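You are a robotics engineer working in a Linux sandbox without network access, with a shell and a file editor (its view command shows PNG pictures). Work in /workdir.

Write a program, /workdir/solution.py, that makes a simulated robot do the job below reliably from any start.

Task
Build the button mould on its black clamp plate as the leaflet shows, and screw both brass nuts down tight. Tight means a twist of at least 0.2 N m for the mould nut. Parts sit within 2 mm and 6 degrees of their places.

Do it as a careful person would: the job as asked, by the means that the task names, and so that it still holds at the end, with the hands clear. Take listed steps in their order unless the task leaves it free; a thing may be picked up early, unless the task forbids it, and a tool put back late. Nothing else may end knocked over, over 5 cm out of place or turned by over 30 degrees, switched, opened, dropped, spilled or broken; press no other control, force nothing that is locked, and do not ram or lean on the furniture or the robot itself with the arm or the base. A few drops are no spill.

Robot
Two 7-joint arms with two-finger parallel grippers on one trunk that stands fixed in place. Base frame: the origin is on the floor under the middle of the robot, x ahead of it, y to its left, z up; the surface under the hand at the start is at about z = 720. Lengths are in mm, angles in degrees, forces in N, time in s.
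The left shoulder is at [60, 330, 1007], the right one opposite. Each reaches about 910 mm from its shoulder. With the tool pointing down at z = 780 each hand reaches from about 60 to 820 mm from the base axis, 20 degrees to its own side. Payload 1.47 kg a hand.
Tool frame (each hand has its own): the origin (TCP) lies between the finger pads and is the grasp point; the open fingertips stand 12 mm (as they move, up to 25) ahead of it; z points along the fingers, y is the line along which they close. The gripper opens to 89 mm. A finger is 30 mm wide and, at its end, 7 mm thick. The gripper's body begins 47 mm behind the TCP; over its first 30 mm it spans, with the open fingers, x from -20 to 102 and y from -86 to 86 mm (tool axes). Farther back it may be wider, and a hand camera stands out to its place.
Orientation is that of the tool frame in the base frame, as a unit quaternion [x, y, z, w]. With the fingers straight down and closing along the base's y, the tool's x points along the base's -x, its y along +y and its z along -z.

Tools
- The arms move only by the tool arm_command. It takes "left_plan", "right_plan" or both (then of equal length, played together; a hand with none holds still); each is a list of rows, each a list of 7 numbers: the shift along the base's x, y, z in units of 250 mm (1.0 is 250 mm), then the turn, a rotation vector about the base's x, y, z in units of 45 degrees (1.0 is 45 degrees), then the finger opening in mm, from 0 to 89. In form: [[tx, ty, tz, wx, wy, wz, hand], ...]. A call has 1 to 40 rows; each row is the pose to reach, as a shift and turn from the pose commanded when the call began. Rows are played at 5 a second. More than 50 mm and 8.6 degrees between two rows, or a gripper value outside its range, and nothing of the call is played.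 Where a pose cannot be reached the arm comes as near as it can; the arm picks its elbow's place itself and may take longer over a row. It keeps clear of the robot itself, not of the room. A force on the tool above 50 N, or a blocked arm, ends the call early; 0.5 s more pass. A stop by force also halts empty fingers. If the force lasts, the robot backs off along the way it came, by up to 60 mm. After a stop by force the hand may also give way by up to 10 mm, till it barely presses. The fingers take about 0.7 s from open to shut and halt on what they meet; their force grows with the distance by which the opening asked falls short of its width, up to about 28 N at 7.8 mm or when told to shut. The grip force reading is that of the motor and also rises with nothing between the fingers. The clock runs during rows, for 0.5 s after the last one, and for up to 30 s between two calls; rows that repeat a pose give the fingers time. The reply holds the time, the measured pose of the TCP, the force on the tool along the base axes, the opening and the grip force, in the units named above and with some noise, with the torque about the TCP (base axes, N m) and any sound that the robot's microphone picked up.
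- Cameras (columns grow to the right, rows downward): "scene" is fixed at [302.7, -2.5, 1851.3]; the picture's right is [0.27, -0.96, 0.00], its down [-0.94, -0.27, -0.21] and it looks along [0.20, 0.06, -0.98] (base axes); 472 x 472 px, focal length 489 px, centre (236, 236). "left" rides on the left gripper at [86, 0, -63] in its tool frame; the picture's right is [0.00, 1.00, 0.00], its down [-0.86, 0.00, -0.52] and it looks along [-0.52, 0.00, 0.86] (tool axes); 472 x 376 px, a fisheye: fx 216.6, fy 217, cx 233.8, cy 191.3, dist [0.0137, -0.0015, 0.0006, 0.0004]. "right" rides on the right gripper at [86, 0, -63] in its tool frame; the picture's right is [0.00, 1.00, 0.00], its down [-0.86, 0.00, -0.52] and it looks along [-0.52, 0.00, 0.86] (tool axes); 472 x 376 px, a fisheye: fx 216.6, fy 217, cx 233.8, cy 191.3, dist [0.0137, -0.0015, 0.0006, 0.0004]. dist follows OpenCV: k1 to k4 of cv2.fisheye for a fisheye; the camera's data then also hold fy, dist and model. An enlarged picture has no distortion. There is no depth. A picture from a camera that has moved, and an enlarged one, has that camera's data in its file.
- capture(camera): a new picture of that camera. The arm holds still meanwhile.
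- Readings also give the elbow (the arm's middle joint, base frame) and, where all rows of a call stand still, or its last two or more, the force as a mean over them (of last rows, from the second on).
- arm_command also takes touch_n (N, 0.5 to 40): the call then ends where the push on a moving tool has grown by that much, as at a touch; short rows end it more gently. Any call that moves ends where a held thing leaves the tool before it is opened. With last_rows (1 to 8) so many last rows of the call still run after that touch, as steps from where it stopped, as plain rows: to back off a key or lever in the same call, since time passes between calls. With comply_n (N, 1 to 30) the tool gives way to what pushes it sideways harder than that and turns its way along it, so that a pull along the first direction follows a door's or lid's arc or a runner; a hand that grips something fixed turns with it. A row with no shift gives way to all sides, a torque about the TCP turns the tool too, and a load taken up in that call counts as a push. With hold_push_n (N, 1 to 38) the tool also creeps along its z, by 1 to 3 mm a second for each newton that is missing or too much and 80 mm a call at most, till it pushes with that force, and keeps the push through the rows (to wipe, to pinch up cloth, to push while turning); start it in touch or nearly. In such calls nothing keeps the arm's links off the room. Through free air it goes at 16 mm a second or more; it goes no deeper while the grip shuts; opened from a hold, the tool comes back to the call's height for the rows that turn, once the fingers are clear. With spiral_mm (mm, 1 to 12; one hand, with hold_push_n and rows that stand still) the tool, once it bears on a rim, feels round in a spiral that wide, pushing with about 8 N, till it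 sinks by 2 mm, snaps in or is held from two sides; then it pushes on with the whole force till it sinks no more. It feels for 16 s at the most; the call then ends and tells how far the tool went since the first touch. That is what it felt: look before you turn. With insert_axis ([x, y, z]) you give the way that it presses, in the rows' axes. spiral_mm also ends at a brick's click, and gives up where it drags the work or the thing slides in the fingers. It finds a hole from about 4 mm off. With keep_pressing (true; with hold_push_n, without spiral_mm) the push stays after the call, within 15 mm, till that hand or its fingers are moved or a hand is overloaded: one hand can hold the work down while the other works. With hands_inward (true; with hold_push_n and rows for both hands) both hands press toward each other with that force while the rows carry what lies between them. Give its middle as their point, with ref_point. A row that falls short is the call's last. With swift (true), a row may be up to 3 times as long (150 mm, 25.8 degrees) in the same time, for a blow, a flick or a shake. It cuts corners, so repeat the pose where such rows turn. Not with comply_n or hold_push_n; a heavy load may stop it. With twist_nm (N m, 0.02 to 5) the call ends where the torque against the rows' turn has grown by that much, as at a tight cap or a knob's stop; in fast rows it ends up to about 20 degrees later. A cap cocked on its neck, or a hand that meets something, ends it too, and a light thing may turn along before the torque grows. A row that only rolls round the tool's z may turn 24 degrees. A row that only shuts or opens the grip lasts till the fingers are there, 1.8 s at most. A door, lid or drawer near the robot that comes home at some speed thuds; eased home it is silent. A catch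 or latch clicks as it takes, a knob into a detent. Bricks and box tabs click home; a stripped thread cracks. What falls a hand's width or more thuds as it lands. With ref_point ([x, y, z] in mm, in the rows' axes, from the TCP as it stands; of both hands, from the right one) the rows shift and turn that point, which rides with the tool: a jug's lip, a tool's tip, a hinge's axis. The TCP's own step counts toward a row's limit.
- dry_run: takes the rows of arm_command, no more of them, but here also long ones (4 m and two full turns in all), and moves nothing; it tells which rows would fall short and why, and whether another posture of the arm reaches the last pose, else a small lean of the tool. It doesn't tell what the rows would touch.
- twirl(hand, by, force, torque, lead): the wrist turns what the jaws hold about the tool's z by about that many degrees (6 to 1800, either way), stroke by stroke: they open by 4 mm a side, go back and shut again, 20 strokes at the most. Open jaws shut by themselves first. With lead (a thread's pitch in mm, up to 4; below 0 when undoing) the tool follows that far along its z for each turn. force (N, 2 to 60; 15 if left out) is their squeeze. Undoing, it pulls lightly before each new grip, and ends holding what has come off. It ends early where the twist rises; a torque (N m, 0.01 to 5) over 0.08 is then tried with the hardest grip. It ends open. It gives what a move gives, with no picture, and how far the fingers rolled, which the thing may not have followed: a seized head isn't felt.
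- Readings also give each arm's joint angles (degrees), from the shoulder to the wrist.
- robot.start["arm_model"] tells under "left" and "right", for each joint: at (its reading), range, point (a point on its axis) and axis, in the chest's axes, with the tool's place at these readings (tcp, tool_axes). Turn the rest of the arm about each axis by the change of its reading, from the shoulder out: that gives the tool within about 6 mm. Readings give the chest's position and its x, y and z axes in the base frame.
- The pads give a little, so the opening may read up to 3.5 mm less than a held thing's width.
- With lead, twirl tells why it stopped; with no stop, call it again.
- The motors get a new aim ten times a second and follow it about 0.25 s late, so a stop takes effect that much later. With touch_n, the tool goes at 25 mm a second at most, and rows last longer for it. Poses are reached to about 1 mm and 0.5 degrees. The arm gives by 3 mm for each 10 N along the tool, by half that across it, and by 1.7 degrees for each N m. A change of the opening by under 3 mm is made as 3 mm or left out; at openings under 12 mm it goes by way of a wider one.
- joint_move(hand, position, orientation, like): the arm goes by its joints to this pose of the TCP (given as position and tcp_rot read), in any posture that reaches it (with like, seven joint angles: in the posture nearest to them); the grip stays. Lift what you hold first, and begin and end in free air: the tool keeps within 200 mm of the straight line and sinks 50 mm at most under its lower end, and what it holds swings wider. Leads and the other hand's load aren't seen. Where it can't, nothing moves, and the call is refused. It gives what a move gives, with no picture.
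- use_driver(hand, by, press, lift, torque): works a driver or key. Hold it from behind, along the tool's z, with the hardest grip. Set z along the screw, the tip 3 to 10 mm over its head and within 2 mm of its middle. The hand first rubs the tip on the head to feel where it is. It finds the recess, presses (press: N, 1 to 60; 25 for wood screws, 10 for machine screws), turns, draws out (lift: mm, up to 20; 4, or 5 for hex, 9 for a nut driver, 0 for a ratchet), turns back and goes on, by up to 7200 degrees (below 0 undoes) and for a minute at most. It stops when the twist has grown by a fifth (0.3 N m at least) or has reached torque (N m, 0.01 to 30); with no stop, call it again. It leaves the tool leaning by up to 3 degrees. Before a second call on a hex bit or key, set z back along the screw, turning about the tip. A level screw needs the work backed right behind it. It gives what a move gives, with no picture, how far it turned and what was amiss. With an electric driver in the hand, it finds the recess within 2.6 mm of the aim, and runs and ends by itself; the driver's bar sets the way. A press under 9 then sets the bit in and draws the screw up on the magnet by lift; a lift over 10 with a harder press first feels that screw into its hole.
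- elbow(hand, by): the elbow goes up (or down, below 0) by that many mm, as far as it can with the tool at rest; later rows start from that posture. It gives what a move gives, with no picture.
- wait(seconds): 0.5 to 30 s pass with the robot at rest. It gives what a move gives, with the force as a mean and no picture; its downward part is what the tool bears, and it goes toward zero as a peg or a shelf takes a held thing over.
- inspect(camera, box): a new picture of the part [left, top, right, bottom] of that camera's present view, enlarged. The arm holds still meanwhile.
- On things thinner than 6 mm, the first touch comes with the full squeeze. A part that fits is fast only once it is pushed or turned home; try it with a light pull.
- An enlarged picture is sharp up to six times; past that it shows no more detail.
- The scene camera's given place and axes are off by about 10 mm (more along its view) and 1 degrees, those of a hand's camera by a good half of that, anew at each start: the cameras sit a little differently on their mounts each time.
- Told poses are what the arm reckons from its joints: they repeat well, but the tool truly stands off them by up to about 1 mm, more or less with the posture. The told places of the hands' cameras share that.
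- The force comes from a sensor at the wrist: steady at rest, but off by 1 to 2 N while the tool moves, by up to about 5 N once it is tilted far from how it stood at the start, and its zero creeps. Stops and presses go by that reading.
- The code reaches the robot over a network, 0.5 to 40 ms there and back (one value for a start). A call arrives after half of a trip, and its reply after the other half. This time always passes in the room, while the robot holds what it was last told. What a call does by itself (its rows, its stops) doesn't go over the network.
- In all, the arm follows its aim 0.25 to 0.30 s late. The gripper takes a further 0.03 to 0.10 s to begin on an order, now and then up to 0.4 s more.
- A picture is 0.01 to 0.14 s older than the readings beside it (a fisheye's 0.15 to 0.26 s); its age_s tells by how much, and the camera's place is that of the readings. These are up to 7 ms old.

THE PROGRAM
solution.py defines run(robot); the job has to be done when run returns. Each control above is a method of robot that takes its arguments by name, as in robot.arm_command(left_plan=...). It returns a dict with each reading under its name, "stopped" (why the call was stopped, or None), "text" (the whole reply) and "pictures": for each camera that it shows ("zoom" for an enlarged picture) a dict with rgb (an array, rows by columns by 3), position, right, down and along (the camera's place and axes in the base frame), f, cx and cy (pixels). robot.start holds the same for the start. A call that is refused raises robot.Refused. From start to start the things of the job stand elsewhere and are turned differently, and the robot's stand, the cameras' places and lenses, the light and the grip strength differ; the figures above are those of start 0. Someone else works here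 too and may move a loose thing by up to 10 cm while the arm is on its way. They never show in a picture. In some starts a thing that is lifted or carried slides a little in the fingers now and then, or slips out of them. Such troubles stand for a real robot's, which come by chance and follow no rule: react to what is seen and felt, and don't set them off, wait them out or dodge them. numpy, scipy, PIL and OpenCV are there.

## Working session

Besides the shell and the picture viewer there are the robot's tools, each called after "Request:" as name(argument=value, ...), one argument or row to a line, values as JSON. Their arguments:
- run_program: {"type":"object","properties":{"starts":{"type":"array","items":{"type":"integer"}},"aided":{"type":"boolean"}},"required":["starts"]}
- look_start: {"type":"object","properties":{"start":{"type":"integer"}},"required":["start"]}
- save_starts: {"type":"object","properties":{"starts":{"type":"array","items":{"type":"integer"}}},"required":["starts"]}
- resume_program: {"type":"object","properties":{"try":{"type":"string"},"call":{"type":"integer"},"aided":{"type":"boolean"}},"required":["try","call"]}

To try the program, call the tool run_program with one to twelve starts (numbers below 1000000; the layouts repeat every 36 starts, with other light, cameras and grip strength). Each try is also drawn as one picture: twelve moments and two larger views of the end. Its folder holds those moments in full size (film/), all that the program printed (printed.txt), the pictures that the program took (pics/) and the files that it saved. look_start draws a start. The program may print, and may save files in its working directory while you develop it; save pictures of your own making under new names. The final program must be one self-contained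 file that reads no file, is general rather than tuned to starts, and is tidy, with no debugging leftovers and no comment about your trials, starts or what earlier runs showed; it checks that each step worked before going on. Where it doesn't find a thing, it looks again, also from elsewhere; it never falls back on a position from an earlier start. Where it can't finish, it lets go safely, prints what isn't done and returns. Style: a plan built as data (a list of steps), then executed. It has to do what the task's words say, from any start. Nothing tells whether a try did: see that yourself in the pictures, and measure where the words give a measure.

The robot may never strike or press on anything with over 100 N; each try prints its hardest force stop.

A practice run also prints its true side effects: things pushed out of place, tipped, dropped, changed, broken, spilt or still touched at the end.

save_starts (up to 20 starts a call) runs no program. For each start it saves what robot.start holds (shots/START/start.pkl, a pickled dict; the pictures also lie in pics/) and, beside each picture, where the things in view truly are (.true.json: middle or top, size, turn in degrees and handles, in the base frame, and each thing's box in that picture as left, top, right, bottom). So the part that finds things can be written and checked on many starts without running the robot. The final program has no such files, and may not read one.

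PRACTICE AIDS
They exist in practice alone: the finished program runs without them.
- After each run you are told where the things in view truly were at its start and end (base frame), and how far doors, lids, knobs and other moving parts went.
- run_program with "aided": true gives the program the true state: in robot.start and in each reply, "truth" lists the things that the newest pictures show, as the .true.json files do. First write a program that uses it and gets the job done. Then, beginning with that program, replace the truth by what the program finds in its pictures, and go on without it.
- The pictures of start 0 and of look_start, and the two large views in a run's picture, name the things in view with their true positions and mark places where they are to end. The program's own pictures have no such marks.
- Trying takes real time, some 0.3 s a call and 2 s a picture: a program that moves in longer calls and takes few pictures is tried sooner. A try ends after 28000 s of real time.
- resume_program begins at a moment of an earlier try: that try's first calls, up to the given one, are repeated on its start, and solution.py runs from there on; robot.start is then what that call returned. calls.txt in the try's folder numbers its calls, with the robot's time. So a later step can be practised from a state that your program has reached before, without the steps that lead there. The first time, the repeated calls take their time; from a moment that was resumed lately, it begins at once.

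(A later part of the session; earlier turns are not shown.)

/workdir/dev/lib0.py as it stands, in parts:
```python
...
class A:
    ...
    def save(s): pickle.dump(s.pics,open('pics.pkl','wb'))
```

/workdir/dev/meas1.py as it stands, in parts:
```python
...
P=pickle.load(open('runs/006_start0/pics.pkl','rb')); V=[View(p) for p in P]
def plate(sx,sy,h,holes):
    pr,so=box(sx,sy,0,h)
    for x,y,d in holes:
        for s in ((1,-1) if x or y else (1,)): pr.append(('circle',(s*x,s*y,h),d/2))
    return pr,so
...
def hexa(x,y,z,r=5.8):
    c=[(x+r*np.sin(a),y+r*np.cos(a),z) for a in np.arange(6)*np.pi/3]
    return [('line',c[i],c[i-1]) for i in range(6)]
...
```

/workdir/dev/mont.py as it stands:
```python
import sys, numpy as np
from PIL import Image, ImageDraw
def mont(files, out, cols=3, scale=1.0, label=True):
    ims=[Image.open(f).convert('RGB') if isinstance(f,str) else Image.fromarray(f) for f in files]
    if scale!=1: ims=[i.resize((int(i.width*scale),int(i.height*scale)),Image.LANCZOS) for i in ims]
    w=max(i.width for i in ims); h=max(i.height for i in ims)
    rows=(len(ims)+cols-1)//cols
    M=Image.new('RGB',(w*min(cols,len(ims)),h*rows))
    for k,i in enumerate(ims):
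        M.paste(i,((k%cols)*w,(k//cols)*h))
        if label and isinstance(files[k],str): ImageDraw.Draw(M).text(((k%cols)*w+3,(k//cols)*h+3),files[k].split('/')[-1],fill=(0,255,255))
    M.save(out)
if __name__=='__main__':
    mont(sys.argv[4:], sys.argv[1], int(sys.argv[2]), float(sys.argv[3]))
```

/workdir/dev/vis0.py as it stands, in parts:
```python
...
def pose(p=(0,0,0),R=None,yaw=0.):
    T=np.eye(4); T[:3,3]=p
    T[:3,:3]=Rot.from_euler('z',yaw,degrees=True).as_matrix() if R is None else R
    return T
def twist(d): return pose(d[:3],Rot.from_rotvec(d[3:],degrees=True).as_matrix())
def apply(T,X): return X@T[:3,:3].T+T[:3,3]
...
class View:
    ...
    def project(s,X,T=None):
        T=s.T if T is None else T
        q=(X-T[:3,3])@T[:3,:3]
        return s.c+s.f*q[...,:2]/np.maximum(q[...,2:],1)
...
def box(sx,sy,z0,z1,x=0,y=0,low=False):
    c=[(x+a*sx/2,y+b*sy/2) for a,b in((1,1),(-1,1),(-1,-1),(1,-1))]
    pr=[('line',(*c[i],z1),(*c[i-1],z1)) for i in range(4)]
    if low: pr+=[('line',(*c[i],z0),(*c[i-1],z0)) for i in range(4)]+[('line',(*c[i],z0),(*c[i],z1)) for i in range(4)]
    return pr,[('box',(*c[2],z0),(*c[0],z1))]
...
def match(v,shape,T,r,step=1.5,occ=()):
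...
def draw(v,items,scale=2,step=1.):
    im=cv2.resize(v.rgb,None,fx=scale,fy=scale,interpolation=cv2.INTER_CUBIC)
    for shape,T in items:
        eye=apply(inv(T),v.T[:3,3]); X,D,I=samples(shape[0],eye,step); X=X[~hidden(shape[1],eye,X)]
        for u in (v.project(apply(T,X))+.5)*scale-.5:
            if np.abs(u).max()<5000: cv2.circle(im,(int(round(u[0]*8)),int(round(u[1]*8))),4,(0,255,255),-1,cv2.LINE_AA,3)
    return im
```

View /tmp/m.png

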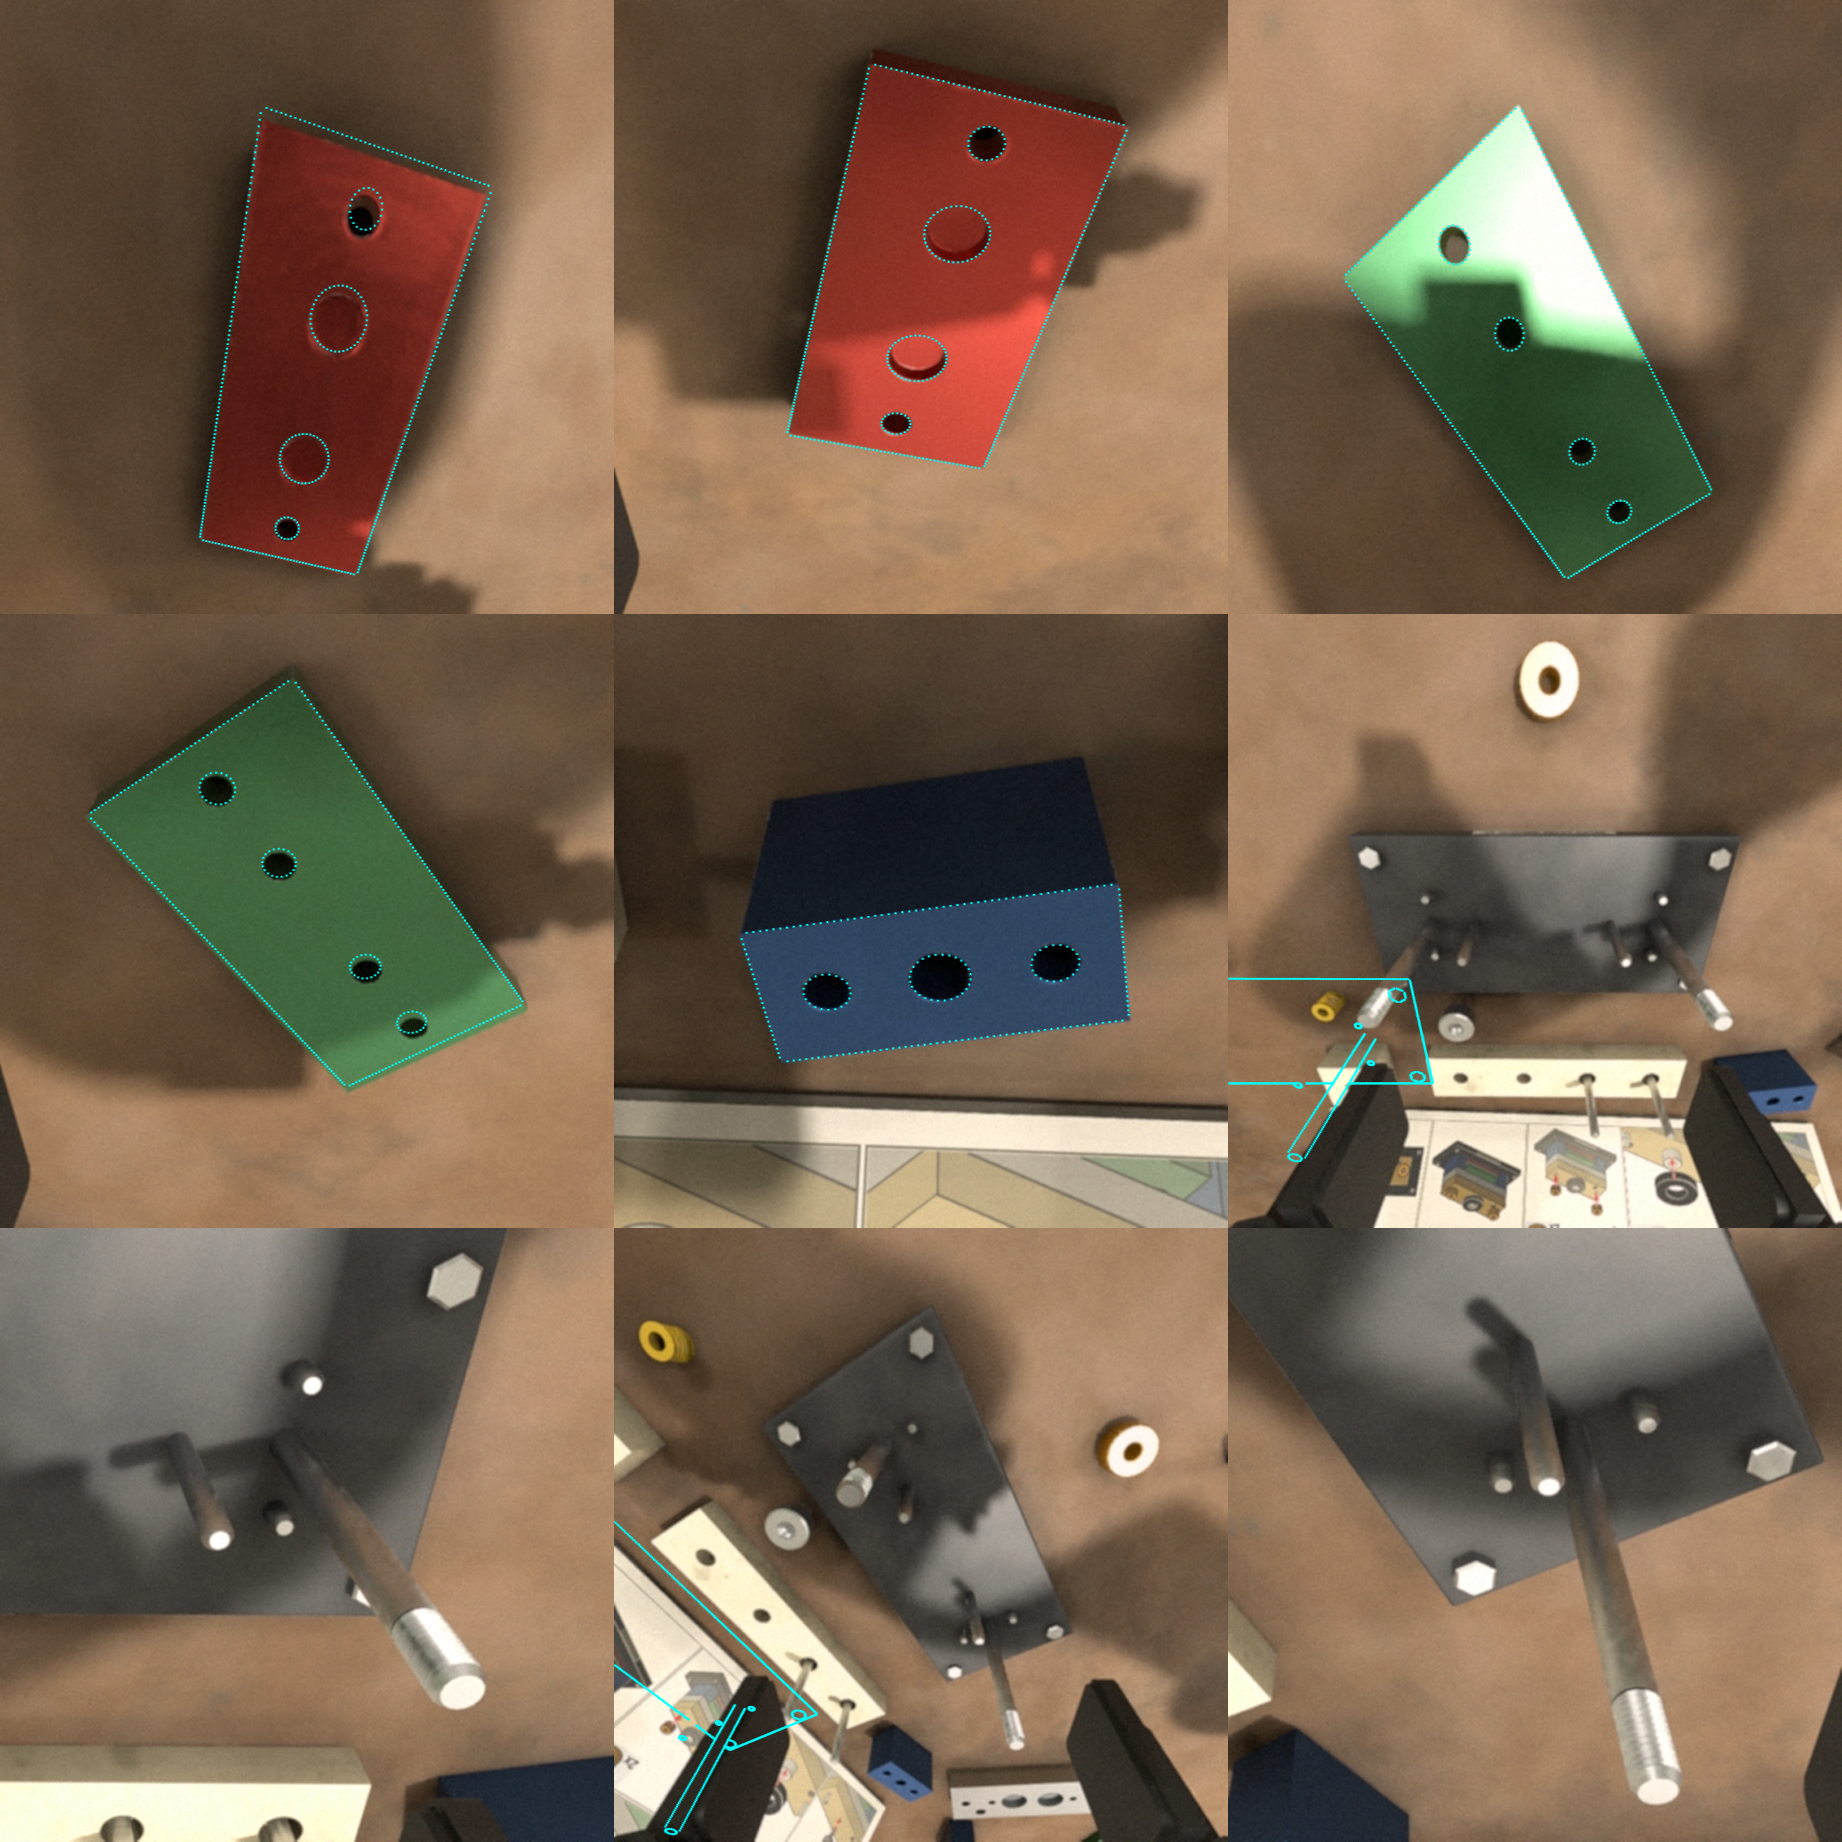

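```bash
cd /workdir; cat > dev/meas2.py <<'EOF'
import sys; sys.path.insert(0,'dev')
from meas1 import *
truth=np.ravel([[q[0],q[1],q[3]] for _,q,_ in items]).astype(float)
for r in(30,20,12,8,5,3,3):
    for v in V: v.T=v.told@twist(d)
    M=[(k,V[i],match(V[i],sh,pose(q[:3],yaw=q[3]),r)) for k,(sh,q,vs) in enumerate(items) for i in vs]
    def res(x):
        out=[(x[6:]-truth)*(r/2+1)]
        for k,v,(X,I,uv,n,g) in M:
            q=x[6+3*k:9+3*k]
            e=((v.project(apply(pose([q[0],q[1],720],yaw=q[2]),X),v.told@twist(x[:6]))-uv)*n).sum(1)*np.minimum(g/.15,1)
            c=r/4; out.append(np.sign(e)*c*np.sqrt(np.log1p((e/c)**2)))
        return np.concatenate(out)
    s=least_squares(res,np.r_[d,np.ravel([[q[0],q[1],q[3]] for _,q,_ in items])])
    d=s.x[:6]
    for k,it in enumerate(items): it[1][0],it[1][1],it[1][3]=s.x[6+3*k:9+3*k]
print(r,s.x,np.median(np.abs(s.fun)))
for v in V: v.T=v.told@twist(d)
# clamp plate with free dims
names='L Wd H bx by bz br sx sz sr sr2 rx rz rr dx dy dz dr'.split()
g0=np.array([200,96,12,91,37.5,15,5.8,63,101,3,4,38,56,2,63,17,21,2.])
def clamp(g):
    L,Wd,H,bx,by,bz,br,sx,sz,sr,sr2,rx,rz,rr,dx,dy,dz,dr=g
    pr,so=box(L,Wd,0,H)
    for a in(1,-1):
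        for b in(1,-1): pr+=hexa(a*bx,b*by,bz,br)
        pr+=[('circle',(a*sx,0,sz),sr),('side',(a*sx,0,40),sr2,80),('circle',(a*rx,0,rz),rr),('circle',(a*dx,dy,dz),dr),('circle',(a*dx,-dy,dz),dr)]
        so+=[('cyl',(a*sx,0,12),4,sz-1),('cyl',(a*rx,0,12),3,rz-1)]
    return pr,so
def pts(prims,I,T):
    X=np.zeros((len(I),3))
    for k in np.unique(I):
        p=prims[k]; m=I==k; t=T[m]
        if p[0]=='line': X[m]=np.array(p[1])+t[:,:1]*(np.array(p[2])-p[1])
        elif p[0]=='circle': X[m]=np.array(p[1])+p[2]*t
        else: X[m]=np.array(p[1])+np.c_[p[2]*t[:,:2],t[:,2]]
    return X
def par(prims,I,X):
    T=np.zeros_like(X)
    for k in np.unique(I):
        p=prims[k]; m=I==k; o=X[m]-p[1]
        if p[0]=='line': T[m,0]=np.linalg.norm(o,axis=1)/np.linalg.norm(np.array(p[2])-p[1])
        elif p[0]=='circle': T[m]=o/p[2]
        else: T[m]=np.c_[o[:,:2]/p[2],o[:,2]]
    return T
vs=[13,14,15,16,17,18,19,20,21,22,23,24,25,26,29]
q=np.array([612,50,90.]); g=g0.copy()
grp={}
for i in vs: grp.setdefault(tuple(P[i]['read']['left_position']),len(grp))
G=[grp[tuple(P[i]['read']['left_position'])] for i in vs]
e=np.zeros((len(grp),6))
for it,r in enumerate((20,14,10,8,6,4,3,3)):
    for i,k in zip(vs,G): V[i].T=V[i].told@twist(d+e[k])
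    sh=clamp(g); M=[]
    for i,k in zip(vs,G):
        X,I,uv,n,gg=match(V[i],sh,pose([q[0],q[1],720],yaw=q[2]),r); M.append((V[i],k,par(sh[0],I,X),I,uv,n,gg))
    def res(x):
        g_=x[9:9+len(g)]; e_=x[9+len(g):].reshape(-1,6)
        out=[(g_-g0)*(.3 if it>1 else 5),(e_*[10,10,10,30,30,30]).ravel(),(x[:6]-d)*.1]; pr=clamp(g_)[0]; T=pose([x[6],x[7],720],yaw=x[8])
        for v,k,t,I,uv,n,gg in M:
            ee=((v.project(apply(T,pts(pr,I,t)),v.told@twist(x[:6]+e_[k]))-uv)*n).sum(1)*np.minimum(gg/.15,1)
            c=r/4; out.append(np.sign(ee)*c*np.sqrt(np.log1p((ee/c)**2)))
        return np.concatenate(out)
    s=least_squares(res,np.r_[d,q,g,e.ravel()],max_nfev=6)
    d=s.x[:6]; q=s.x[6:9]; g=s.x[9:9+len(g)]; e=s.x[9+len(g):].reshape(-1,6)
    print(r,d,q,np.median(np.abs(s.fun)))
print(dict(zip(names,np.round(g,2).tolist()))); print(e)
np.save('/tmp/dleft.npy',d)
mont([draw(V[i],[(clamp(g),pose([q[0],q[1],720],yaw=q[2]))],1.3) for i in (13,15,16,19,20,25)],'/tmp/m.png',3)
EOF
time python3 dev/meas2.py
```

```text
3 [  -6.17   -2.32    1.78    0.07    0.93    0.05  341.74  226.04  -13.7   615.32  475.4  -145.32  734.94  212.59 -170.7 ] 0.407439542485455
20 [-2.85 -3.2   3.18  0.24 -0.05 -0.51] [610.27  49.99  90.08] 0.9265488045613618
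14 [-2.01 -3.67  3.55  0.21 -0.29 -0.37] [609.93  50.07  89.85] 0.557260566183186
10 [-1.79 -3.09  2.98  0.21 -0.34 -0.32] [609.89  50.17  89.79] 0.4203121177635655
8 [-1.75 -3.21  3.19  0.21 -0.35 -0.31] [609.87  50.23  89.78] 0.354818893080822
6 [-1.77 -3.29  3.28  0.2  -0.34 -0.31] [609.87  50.27  89.78] 0.31180197330834325
4 [-1.8  -3.4   3.28  0.18 -0.33 -0.31] [609.86  50.28  89.78] 0.2690766134116376
3 [-1.87 -3.47  3.34  0.17 -0.32 -0.33] [609.88  50.29  89.81] 0.24606925827242726
3 [-1.87 -3.51  3.37  0.17 -0.31 -0.34] [609.89  50.29  89.81] 0.2443184534964787
{'L': 198.85, 'Wd': 95.2, 'H': 12.04, 'bx': 89.79, 'by': 36.99, 'bz': 15.68, 'br': 5.55, 'sx': 62.97, 'sz': 102.17, 'sr': 2.99, 'sr2': 3.98, 'rx': 37.95, 'rz': 58.2, 'rr': 1.86, 'dx': 62.91, 'dy': 16.97, 'dz': 21.22, 'dr': 1.85}
[[ 0.7   0.33  0.22 -0.09  0.26  0.08]
 [-0.31 -0.22 -0.1   0.07 -0.14  0.01]
 [ 0.02  0.13  0.07 -0.05 -0.01 -0.03]
 [ 0.24 -0.37 -0.01  0.14  0.02  0.06]
 [-0.48  0.18 -0.08 -0.07 -0.05 -0.12]
 [ 0.18  0.13 -0.01 -0.05  0.06 -0.01]
 [-0.36 -0.18 -0.1   0.04 -0.14  0.01]]
real	0m22.001s
user	0m30.608s
sys	0m0.336s
```

View /tmp/m.png

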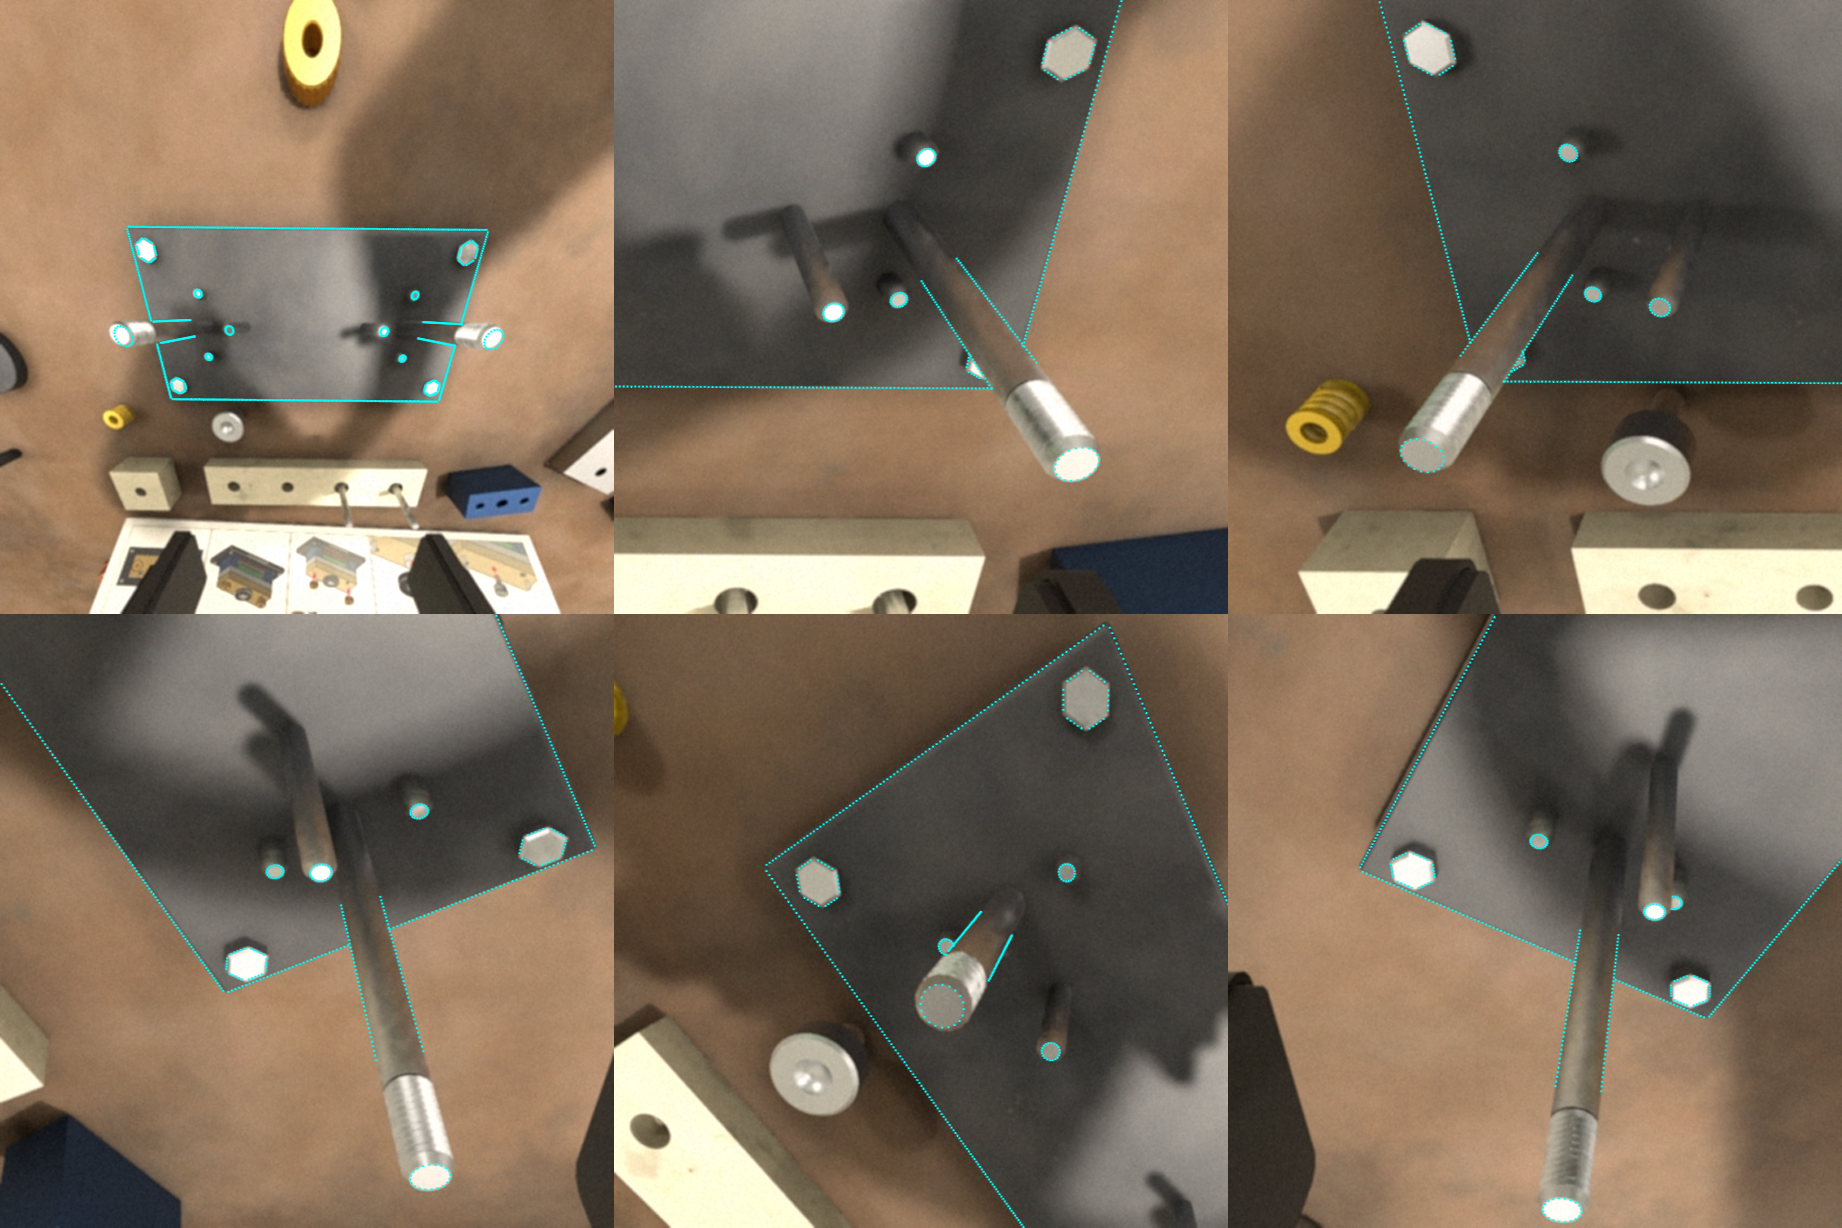

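```bash
cd /workdir; cat > dev/meas3.py <<'EOF'
import sys; sys.path.insert(0,'dev')
from meas1 import *
d=np.load('/tmp/dleft.npy')
for v in V: v.T=v.told@twist(d)
exec(open('dev/meas2.py').read().split("def pts")[1].join(["def pts",""]).split("vs=[13")[0])
def fitfree(build,g0,q,vs,radii=(20,12,8,5,3,3),prior=.3,ew=1.):
    g0=np.array(g0,float); g=g0.copy(); q=np.array(q,float); e=np.zeros((len(vs),3))
    T0=[V[i].T.copy() for i in vs]
    for it,r in enumerate(radii):
        sh=build(g); M=[]
        for k,i in enumerate(vs):
            V[i].T=pose(e[k])@T0[k]
            X,I,uv,n,gg=match(V[i],sh,pose([q[0],q[1],720],yaw=q[2]),r,step=.7); M.append((V[i],k,par(sh[0],I,X),I,uv,n,gg))
        def res(x):
            g_=x[3:3+len(g)]; e_=x[3+len(g):].reshape(-1,3)
            out=[(g_-g0)*(prior if it>1 else 50),(e_*ew).ravel(),[(x[2]-q[2])*.01]]; pr=build(g_)[0]; T=pose([x[0],x[1],720],yaw=x[2])
            for v,k,t,I,uv,n,gg in M:
                ee=((v.project(apply(T,pts(pr,I,t)),pose(e_[k])@T0[k])-uv)*n).sum(1)*np.minimum(gg/.15,1)
                c=r/4; out.append(np.sign(ee)*c*np.sqrt(np.log1p((ee/c)**2)))
            return np.concatenate(out)
        s=least_squares(res,np.r_[q,g,e.ravel()],max_nfev=8)
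        q=s.x[:3]; g=s.x[3:3+len(g)]; e=s.x[3+len(g):].reshape(-1,3)
    print(build.__name__,q,g,e.ravel(),np.median(np.abs(s.fun)))
    for k,i in enumerate(vs): V[i].T=pose(e[k])@T0[k]
    return [draw(V[i],[(build(g),pose([q[0],q[1],720],yaw=q[2]))],1.) for i in vs]
C=lambda r,z:('circle',(0,0,z),r)
def nut(g): return [C(g[0],13),C(g[1],13),C(g[2],0)],[('cyl',(0,0,0),g[0],13)]
def insert(g): return [C(g[0],20),C(g[1],20),C(g[2],g[3]),C(g[2],0),C(g[4],g[3]),('side',(0,0,9),g[4],19)],[('cyl',(0,0,0),g[2],g[3]),('cyl',(0,0,0),g[0],20)]
def pillar(g): return [C(g[0],36),('side',(0,0,3),g[1],33)],[]
def spring(g): return [C(g[0],16),C(g[1],16),C(g[0],0)],[('cyl',(0,0,0),g[0],16)]
def ring(g): return [C(g[0],10),C(g[1],10),C(g[0],0)],[('cyl',(0,0,0),g[0],10)]
def sprue(g): return [C(g[0],34),C(g[1],34),C(11,g[2]),('side',(0,0,1),g[3],20)],[('cyl',(0,0,g[2]),11,33)]
def ej(g): return plate(g[0],g[1],10,[(g[2],0,g[3]),(g[4],0,g[5])])
def ca(g): return plate(152,54,22,[(g[0],0,g[1]),(g[2],g[3],g[4]),(0,0,g[5])])
def ri(g): return plate(26,54,36,[(0,0,g[0]),(0,g[1],g[2])])
def rack(g):
    pr,so=box(g[0],g[1],0,g[2])
    pr+=[('circle',(x,0,g[2]),r) for x,r in((72,g[3]),(24,g[3]),(-24,g[4]),(-72,g[4]))]
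    pr+=[('circle',(x,0,g[5]),g[6]) for x in(72,24)]+[('side',(x,0,25),g[7],60) for x in(72,24)]
    p2,s2=box(g[8],g[9],0,g[10],g[11],0)
    return pr+p2+[('circle',(g[11],0,g[10]),4.5)],so+s2+[('cyl',(x,0,5),3,62) for x in(72,24)]
ims=[]
ims+=fitfree(nut,[12,4.6,13],[502,52,0],[8,9])
ims+=fitfree(insert,[7.3,3.7,12,8,8],[371,-15,0],[10,11])
ims+=fitfree(pillar,[3.8,5],[450,86,0],[6,7])
ims+=fitfree(sprue,[10.5,4.5,24,4],[672,-4,0],[28,16,20],ew=5)
ims+=fitfree(ej,[96,50,38,7,17,13.5],[343,226,-14],[0,1])[:1]
ims+=fitfree(ej,[96,50,38,7,17,7],[615,475,-145],[2,3])[:1]
ims+=fitfree(ri,[9,17,7],[734,213,-170],[12])
ims+=fitfree(rack,[192,42,14,6.5,5.5,63,2,3,44,44,28,-140],[735,60,90],[13,14,27,29,17,21,24],ew=10,radii=(12,8,8,5,3,3))[1:4]
for i in range(30,36): V[i].T=V[i].told
ims+=fitfree(spring,[7,3.6],[485,-148,0],[30,31],radii=(70,40,20,12,8,5,3,3),ew=.1)
ims+=fitfree(ring,[24,11.5],[632,-182,0],[32,33],radii=(40,20,12,8,5,3,3),ew=.1)
ims+=fitfree(ca,[63,9,49,16,11,9],[572,-297,-164],[35],ew=.1)
mont(ims,'/tmp/m.png',5,.85)
EOF
time python3 dev/meas3.py
```

```text
nut [501.64  52.46  -3.94] [11.91  4.79 12.38] [-0.26 -0.64  1.38  0.26  0.64  0.35] 0.09572736607302373
insert [371.04 -14.11  -0.39] [ 7.82  3.94 12.03  7.85  7.77] [-0.56 -0.79  2.37  0.57  0.79  1.37] 0.13805776356391267
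pillar [449.99  86.34 -12.67] [3.86 4.94] [-0.11 -0.77 -1.67  0.11  0.77  1.68] 0.24970071688748494
sprue [670.59  -2.64  30.76] [11.03  4.42 23.27  3.97] [-0.44 -0.94  0.45  0.58 -0.31  0.54 -0.14  1.25  0.07] 0.2513671100443999
ej [341.02 226.91 -13.92] [94.24 49.03 37.37  6.76 16.7  13.16] [-1.18  0.02  0.26  1.18 -0.02  0.63] 0.26653519639066614
ej [ 613.71  476.26 -145.46] [94.88 49.51 37.49  6.37 16.78  6.39] [-0.07  0.19  0.46  0.07 -0.19 -0.3 ] 0.10751972457587433
ri [ 734.55  213.74 -170.14] [ 8.91 17.01  6.95] [0.   0.   2.17] 0.1526162283531191
rack [735.14  60.13  89.77] [ 190.43   40.29   13.88    6.43    5.26   63.      2.      2.93   48.12   48.5    29.42 -139.97] [ 0.13  0.92 -0.01 -0.18 -0.47 -0.37 -0.19 -0.64 -0.22 -0.45 -0.78 -0.18  0.06  0.2   0.18  0.75  0.37  0.46 -0.11  0.38  0.14] 0.20665128947953346
spring [ 487.52 -146.71  -46.7 ] [7.2 3.7] [ 1.38 -0.53  1.54 -0.88  0.34  1.38] 0.1523716414379492
ring [ 637.53 -180.95    0.28] [25.97 13.53] [ 4.05 -0.8  14.07 -3.51  0.61 10.03] 0.16739492728239067
ca [ 573.46 -296.45 -164.73] [63.11  8.6  49.17 16.03 10.47  8.07] [ 0.04 -0.04 -1.24] 0.2019661047725619
real	0m9.180s
user	0m14.576s
sys	0m0.216s
```

View /tmp/m.png

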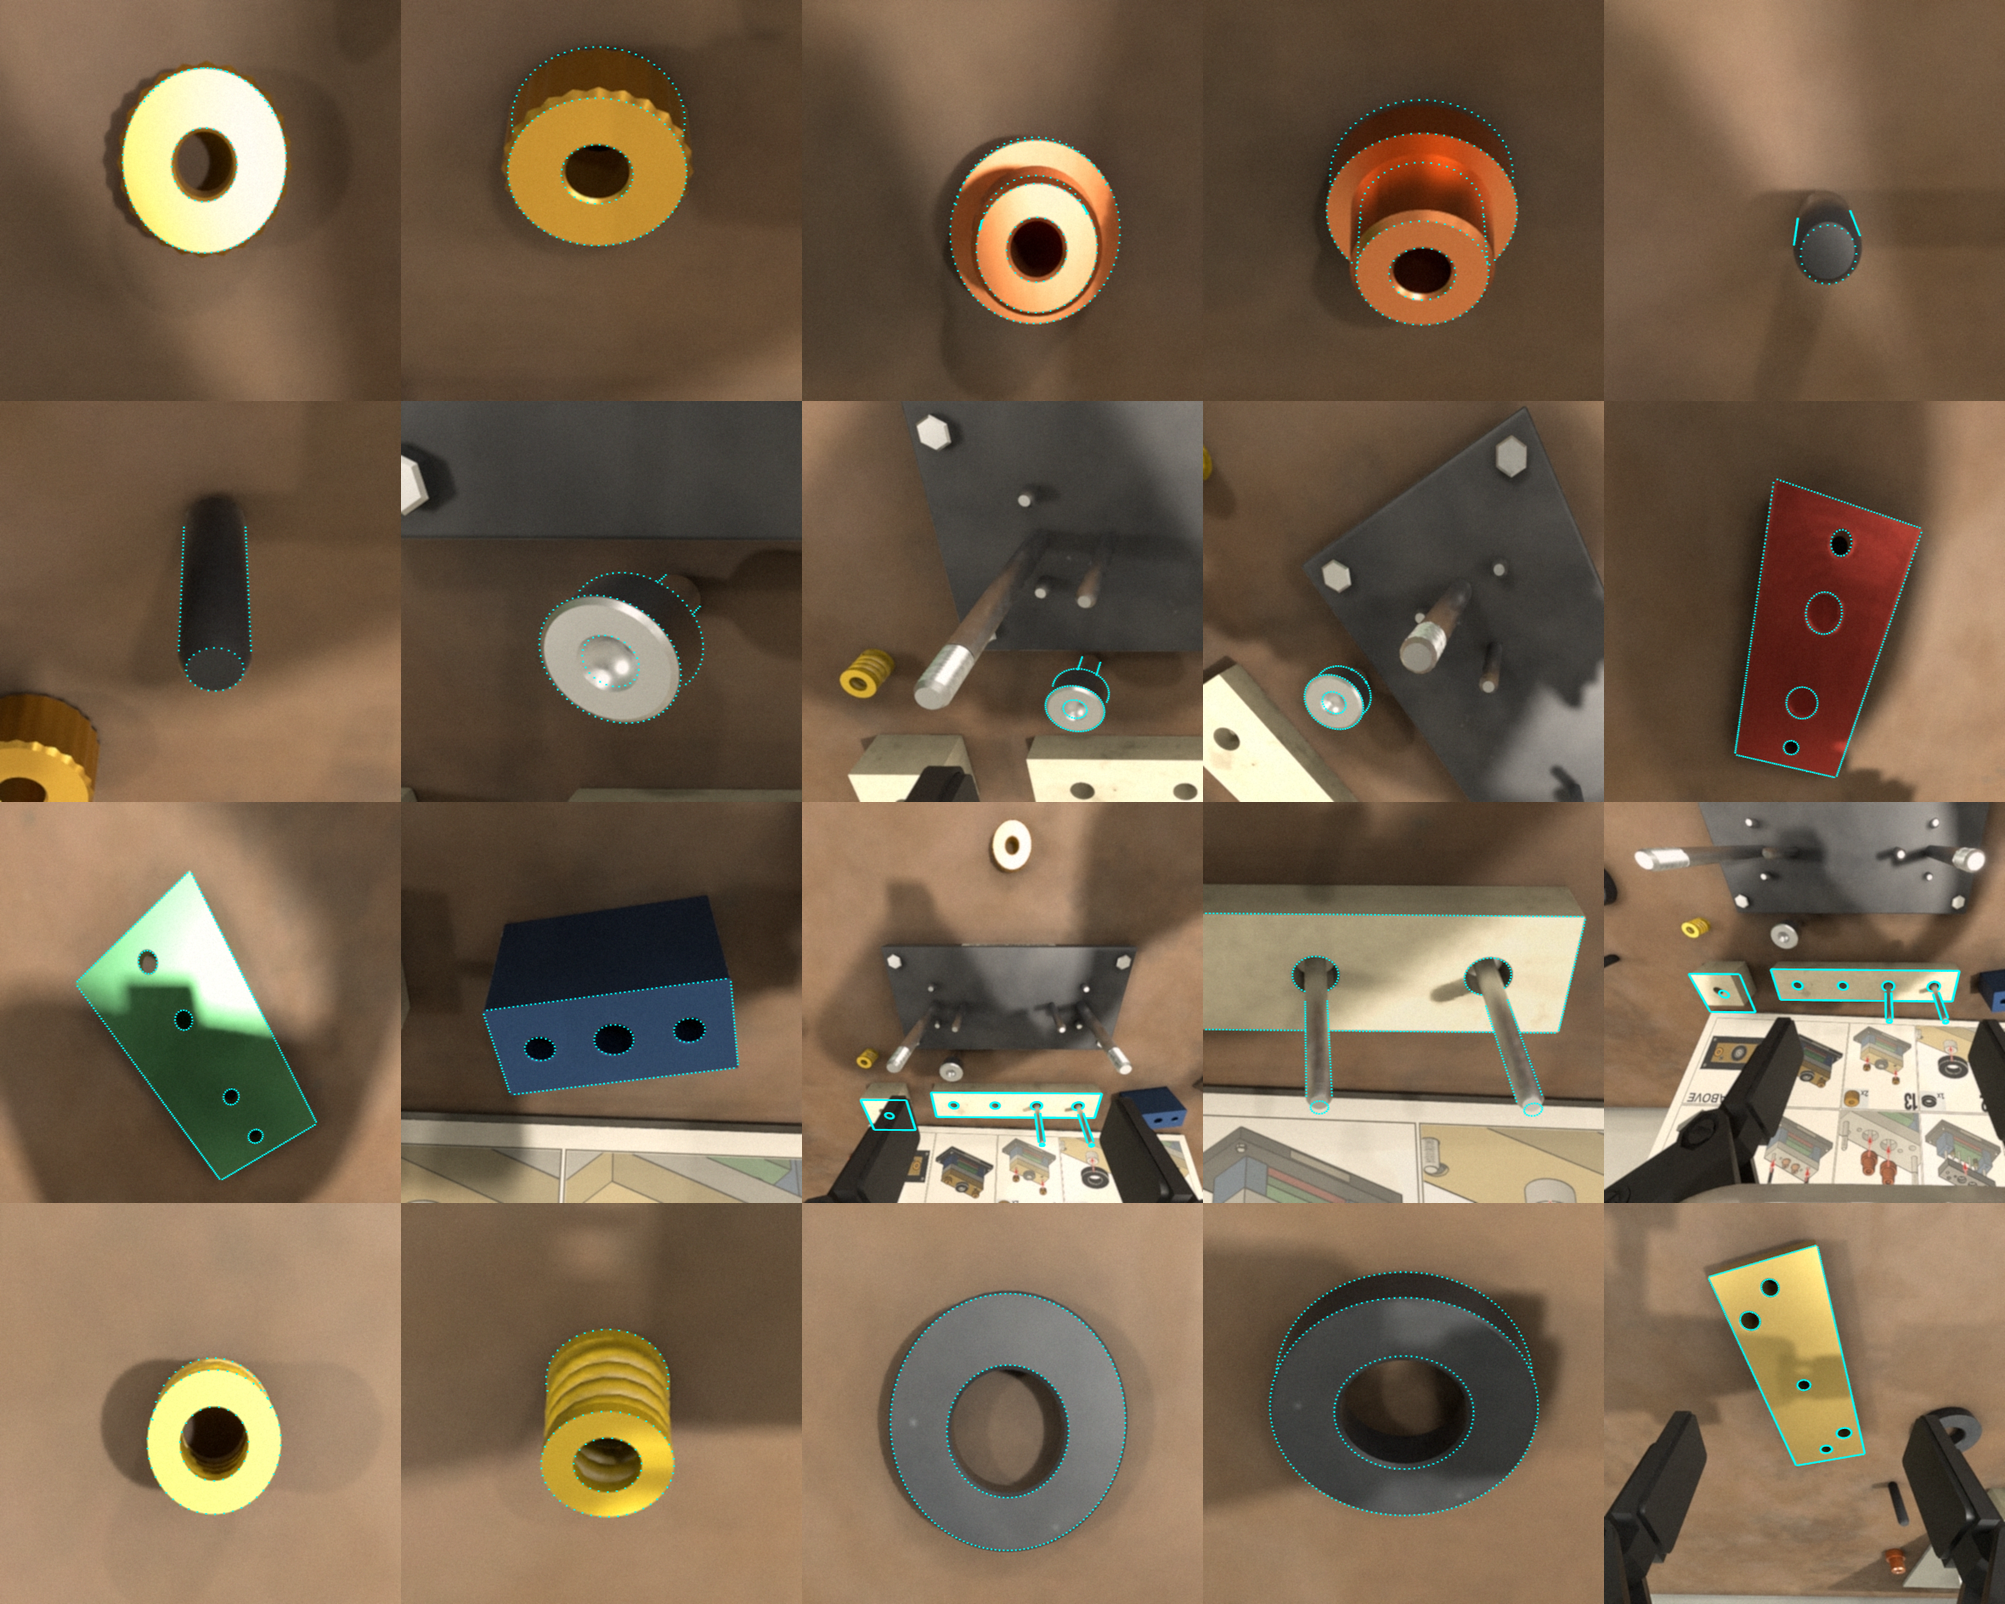

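```bash
cd /workdir; cat > dev/meas4.py <<'EOF'
import sys,pickle; sys.path.insert(0,'dev')
from vis0 import *
from mont import mont
P=pickle.load(open('runs/005_start16/pics.pkl','rb')); V=[View(p) for p in P]
def tip(o): return 12+np.sqrt(55**2-(o/2-9.035)**2)-42.04
def hand(o):
    t=tip(o); B=[]
    for s in (1,-1):
        for (x,y0,y1,z0,z1) in ((15,0,7,-38,0),(9,7,13,-38,-6),(15,2,22,-56,-38),(8,22,44,-85,-48)):
            ys=sorted((s*(o/2+y0),s*(o/2+y1))); B.append(((-x,ys[0],t+z0),(x,ys[1],t+z1)))
    B+=[((-20,-54,-62),(20,54,-47)),((-30,-54,-100),(30,54,-62)),((-38,-50,-150),(38,50,-100)),((-52,-18,-122),(-30,18,-84)),((70,-13,-85),(104,13,-50))]
    return B
def wire(im,v,T,B,sh,s):
    for lo,hi in B:
        c=np.array([[(lo,hi)[i][0],(lo,hi)[j][1],(lo,hi)[k][2]] for i in(0,1) for j in(0,1) for k in(0,1)],float)
        u=(v.project(apply(T,c)+sh)+.5)*s
        for a in range(8):
            for b in (1,2,4):
                if not a&b: cv2.line(im,tuple(u[a].astype(int)),tuple(u[a|b].astype(int)),(0,255,255),1,cv2.LINE_AA)
ims=[]
for i in (0,1,3,5,7,8):
    r=P[i]['read']; T=pose(r['left_position'],Rot.from_quat(r['left_tcp_rot']).as_matrix())
    im=cv2.resize((255*(V[i].rgb/255.)**.6).astype(np.uint8),None,fx=1.4,fy=1.4,interpolation=cv2.INTER_CUBIC)
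    wire(im,V[i],T,hand(r['left_opening']),np.array([float(a) for a in sys.argv[1:4]]),1.4); ims.append(im)
mont(ims,'/tmp/m.png',3)
EOF
python3 dev/meas4.py 0 0 0
```

```text
(no output)
```

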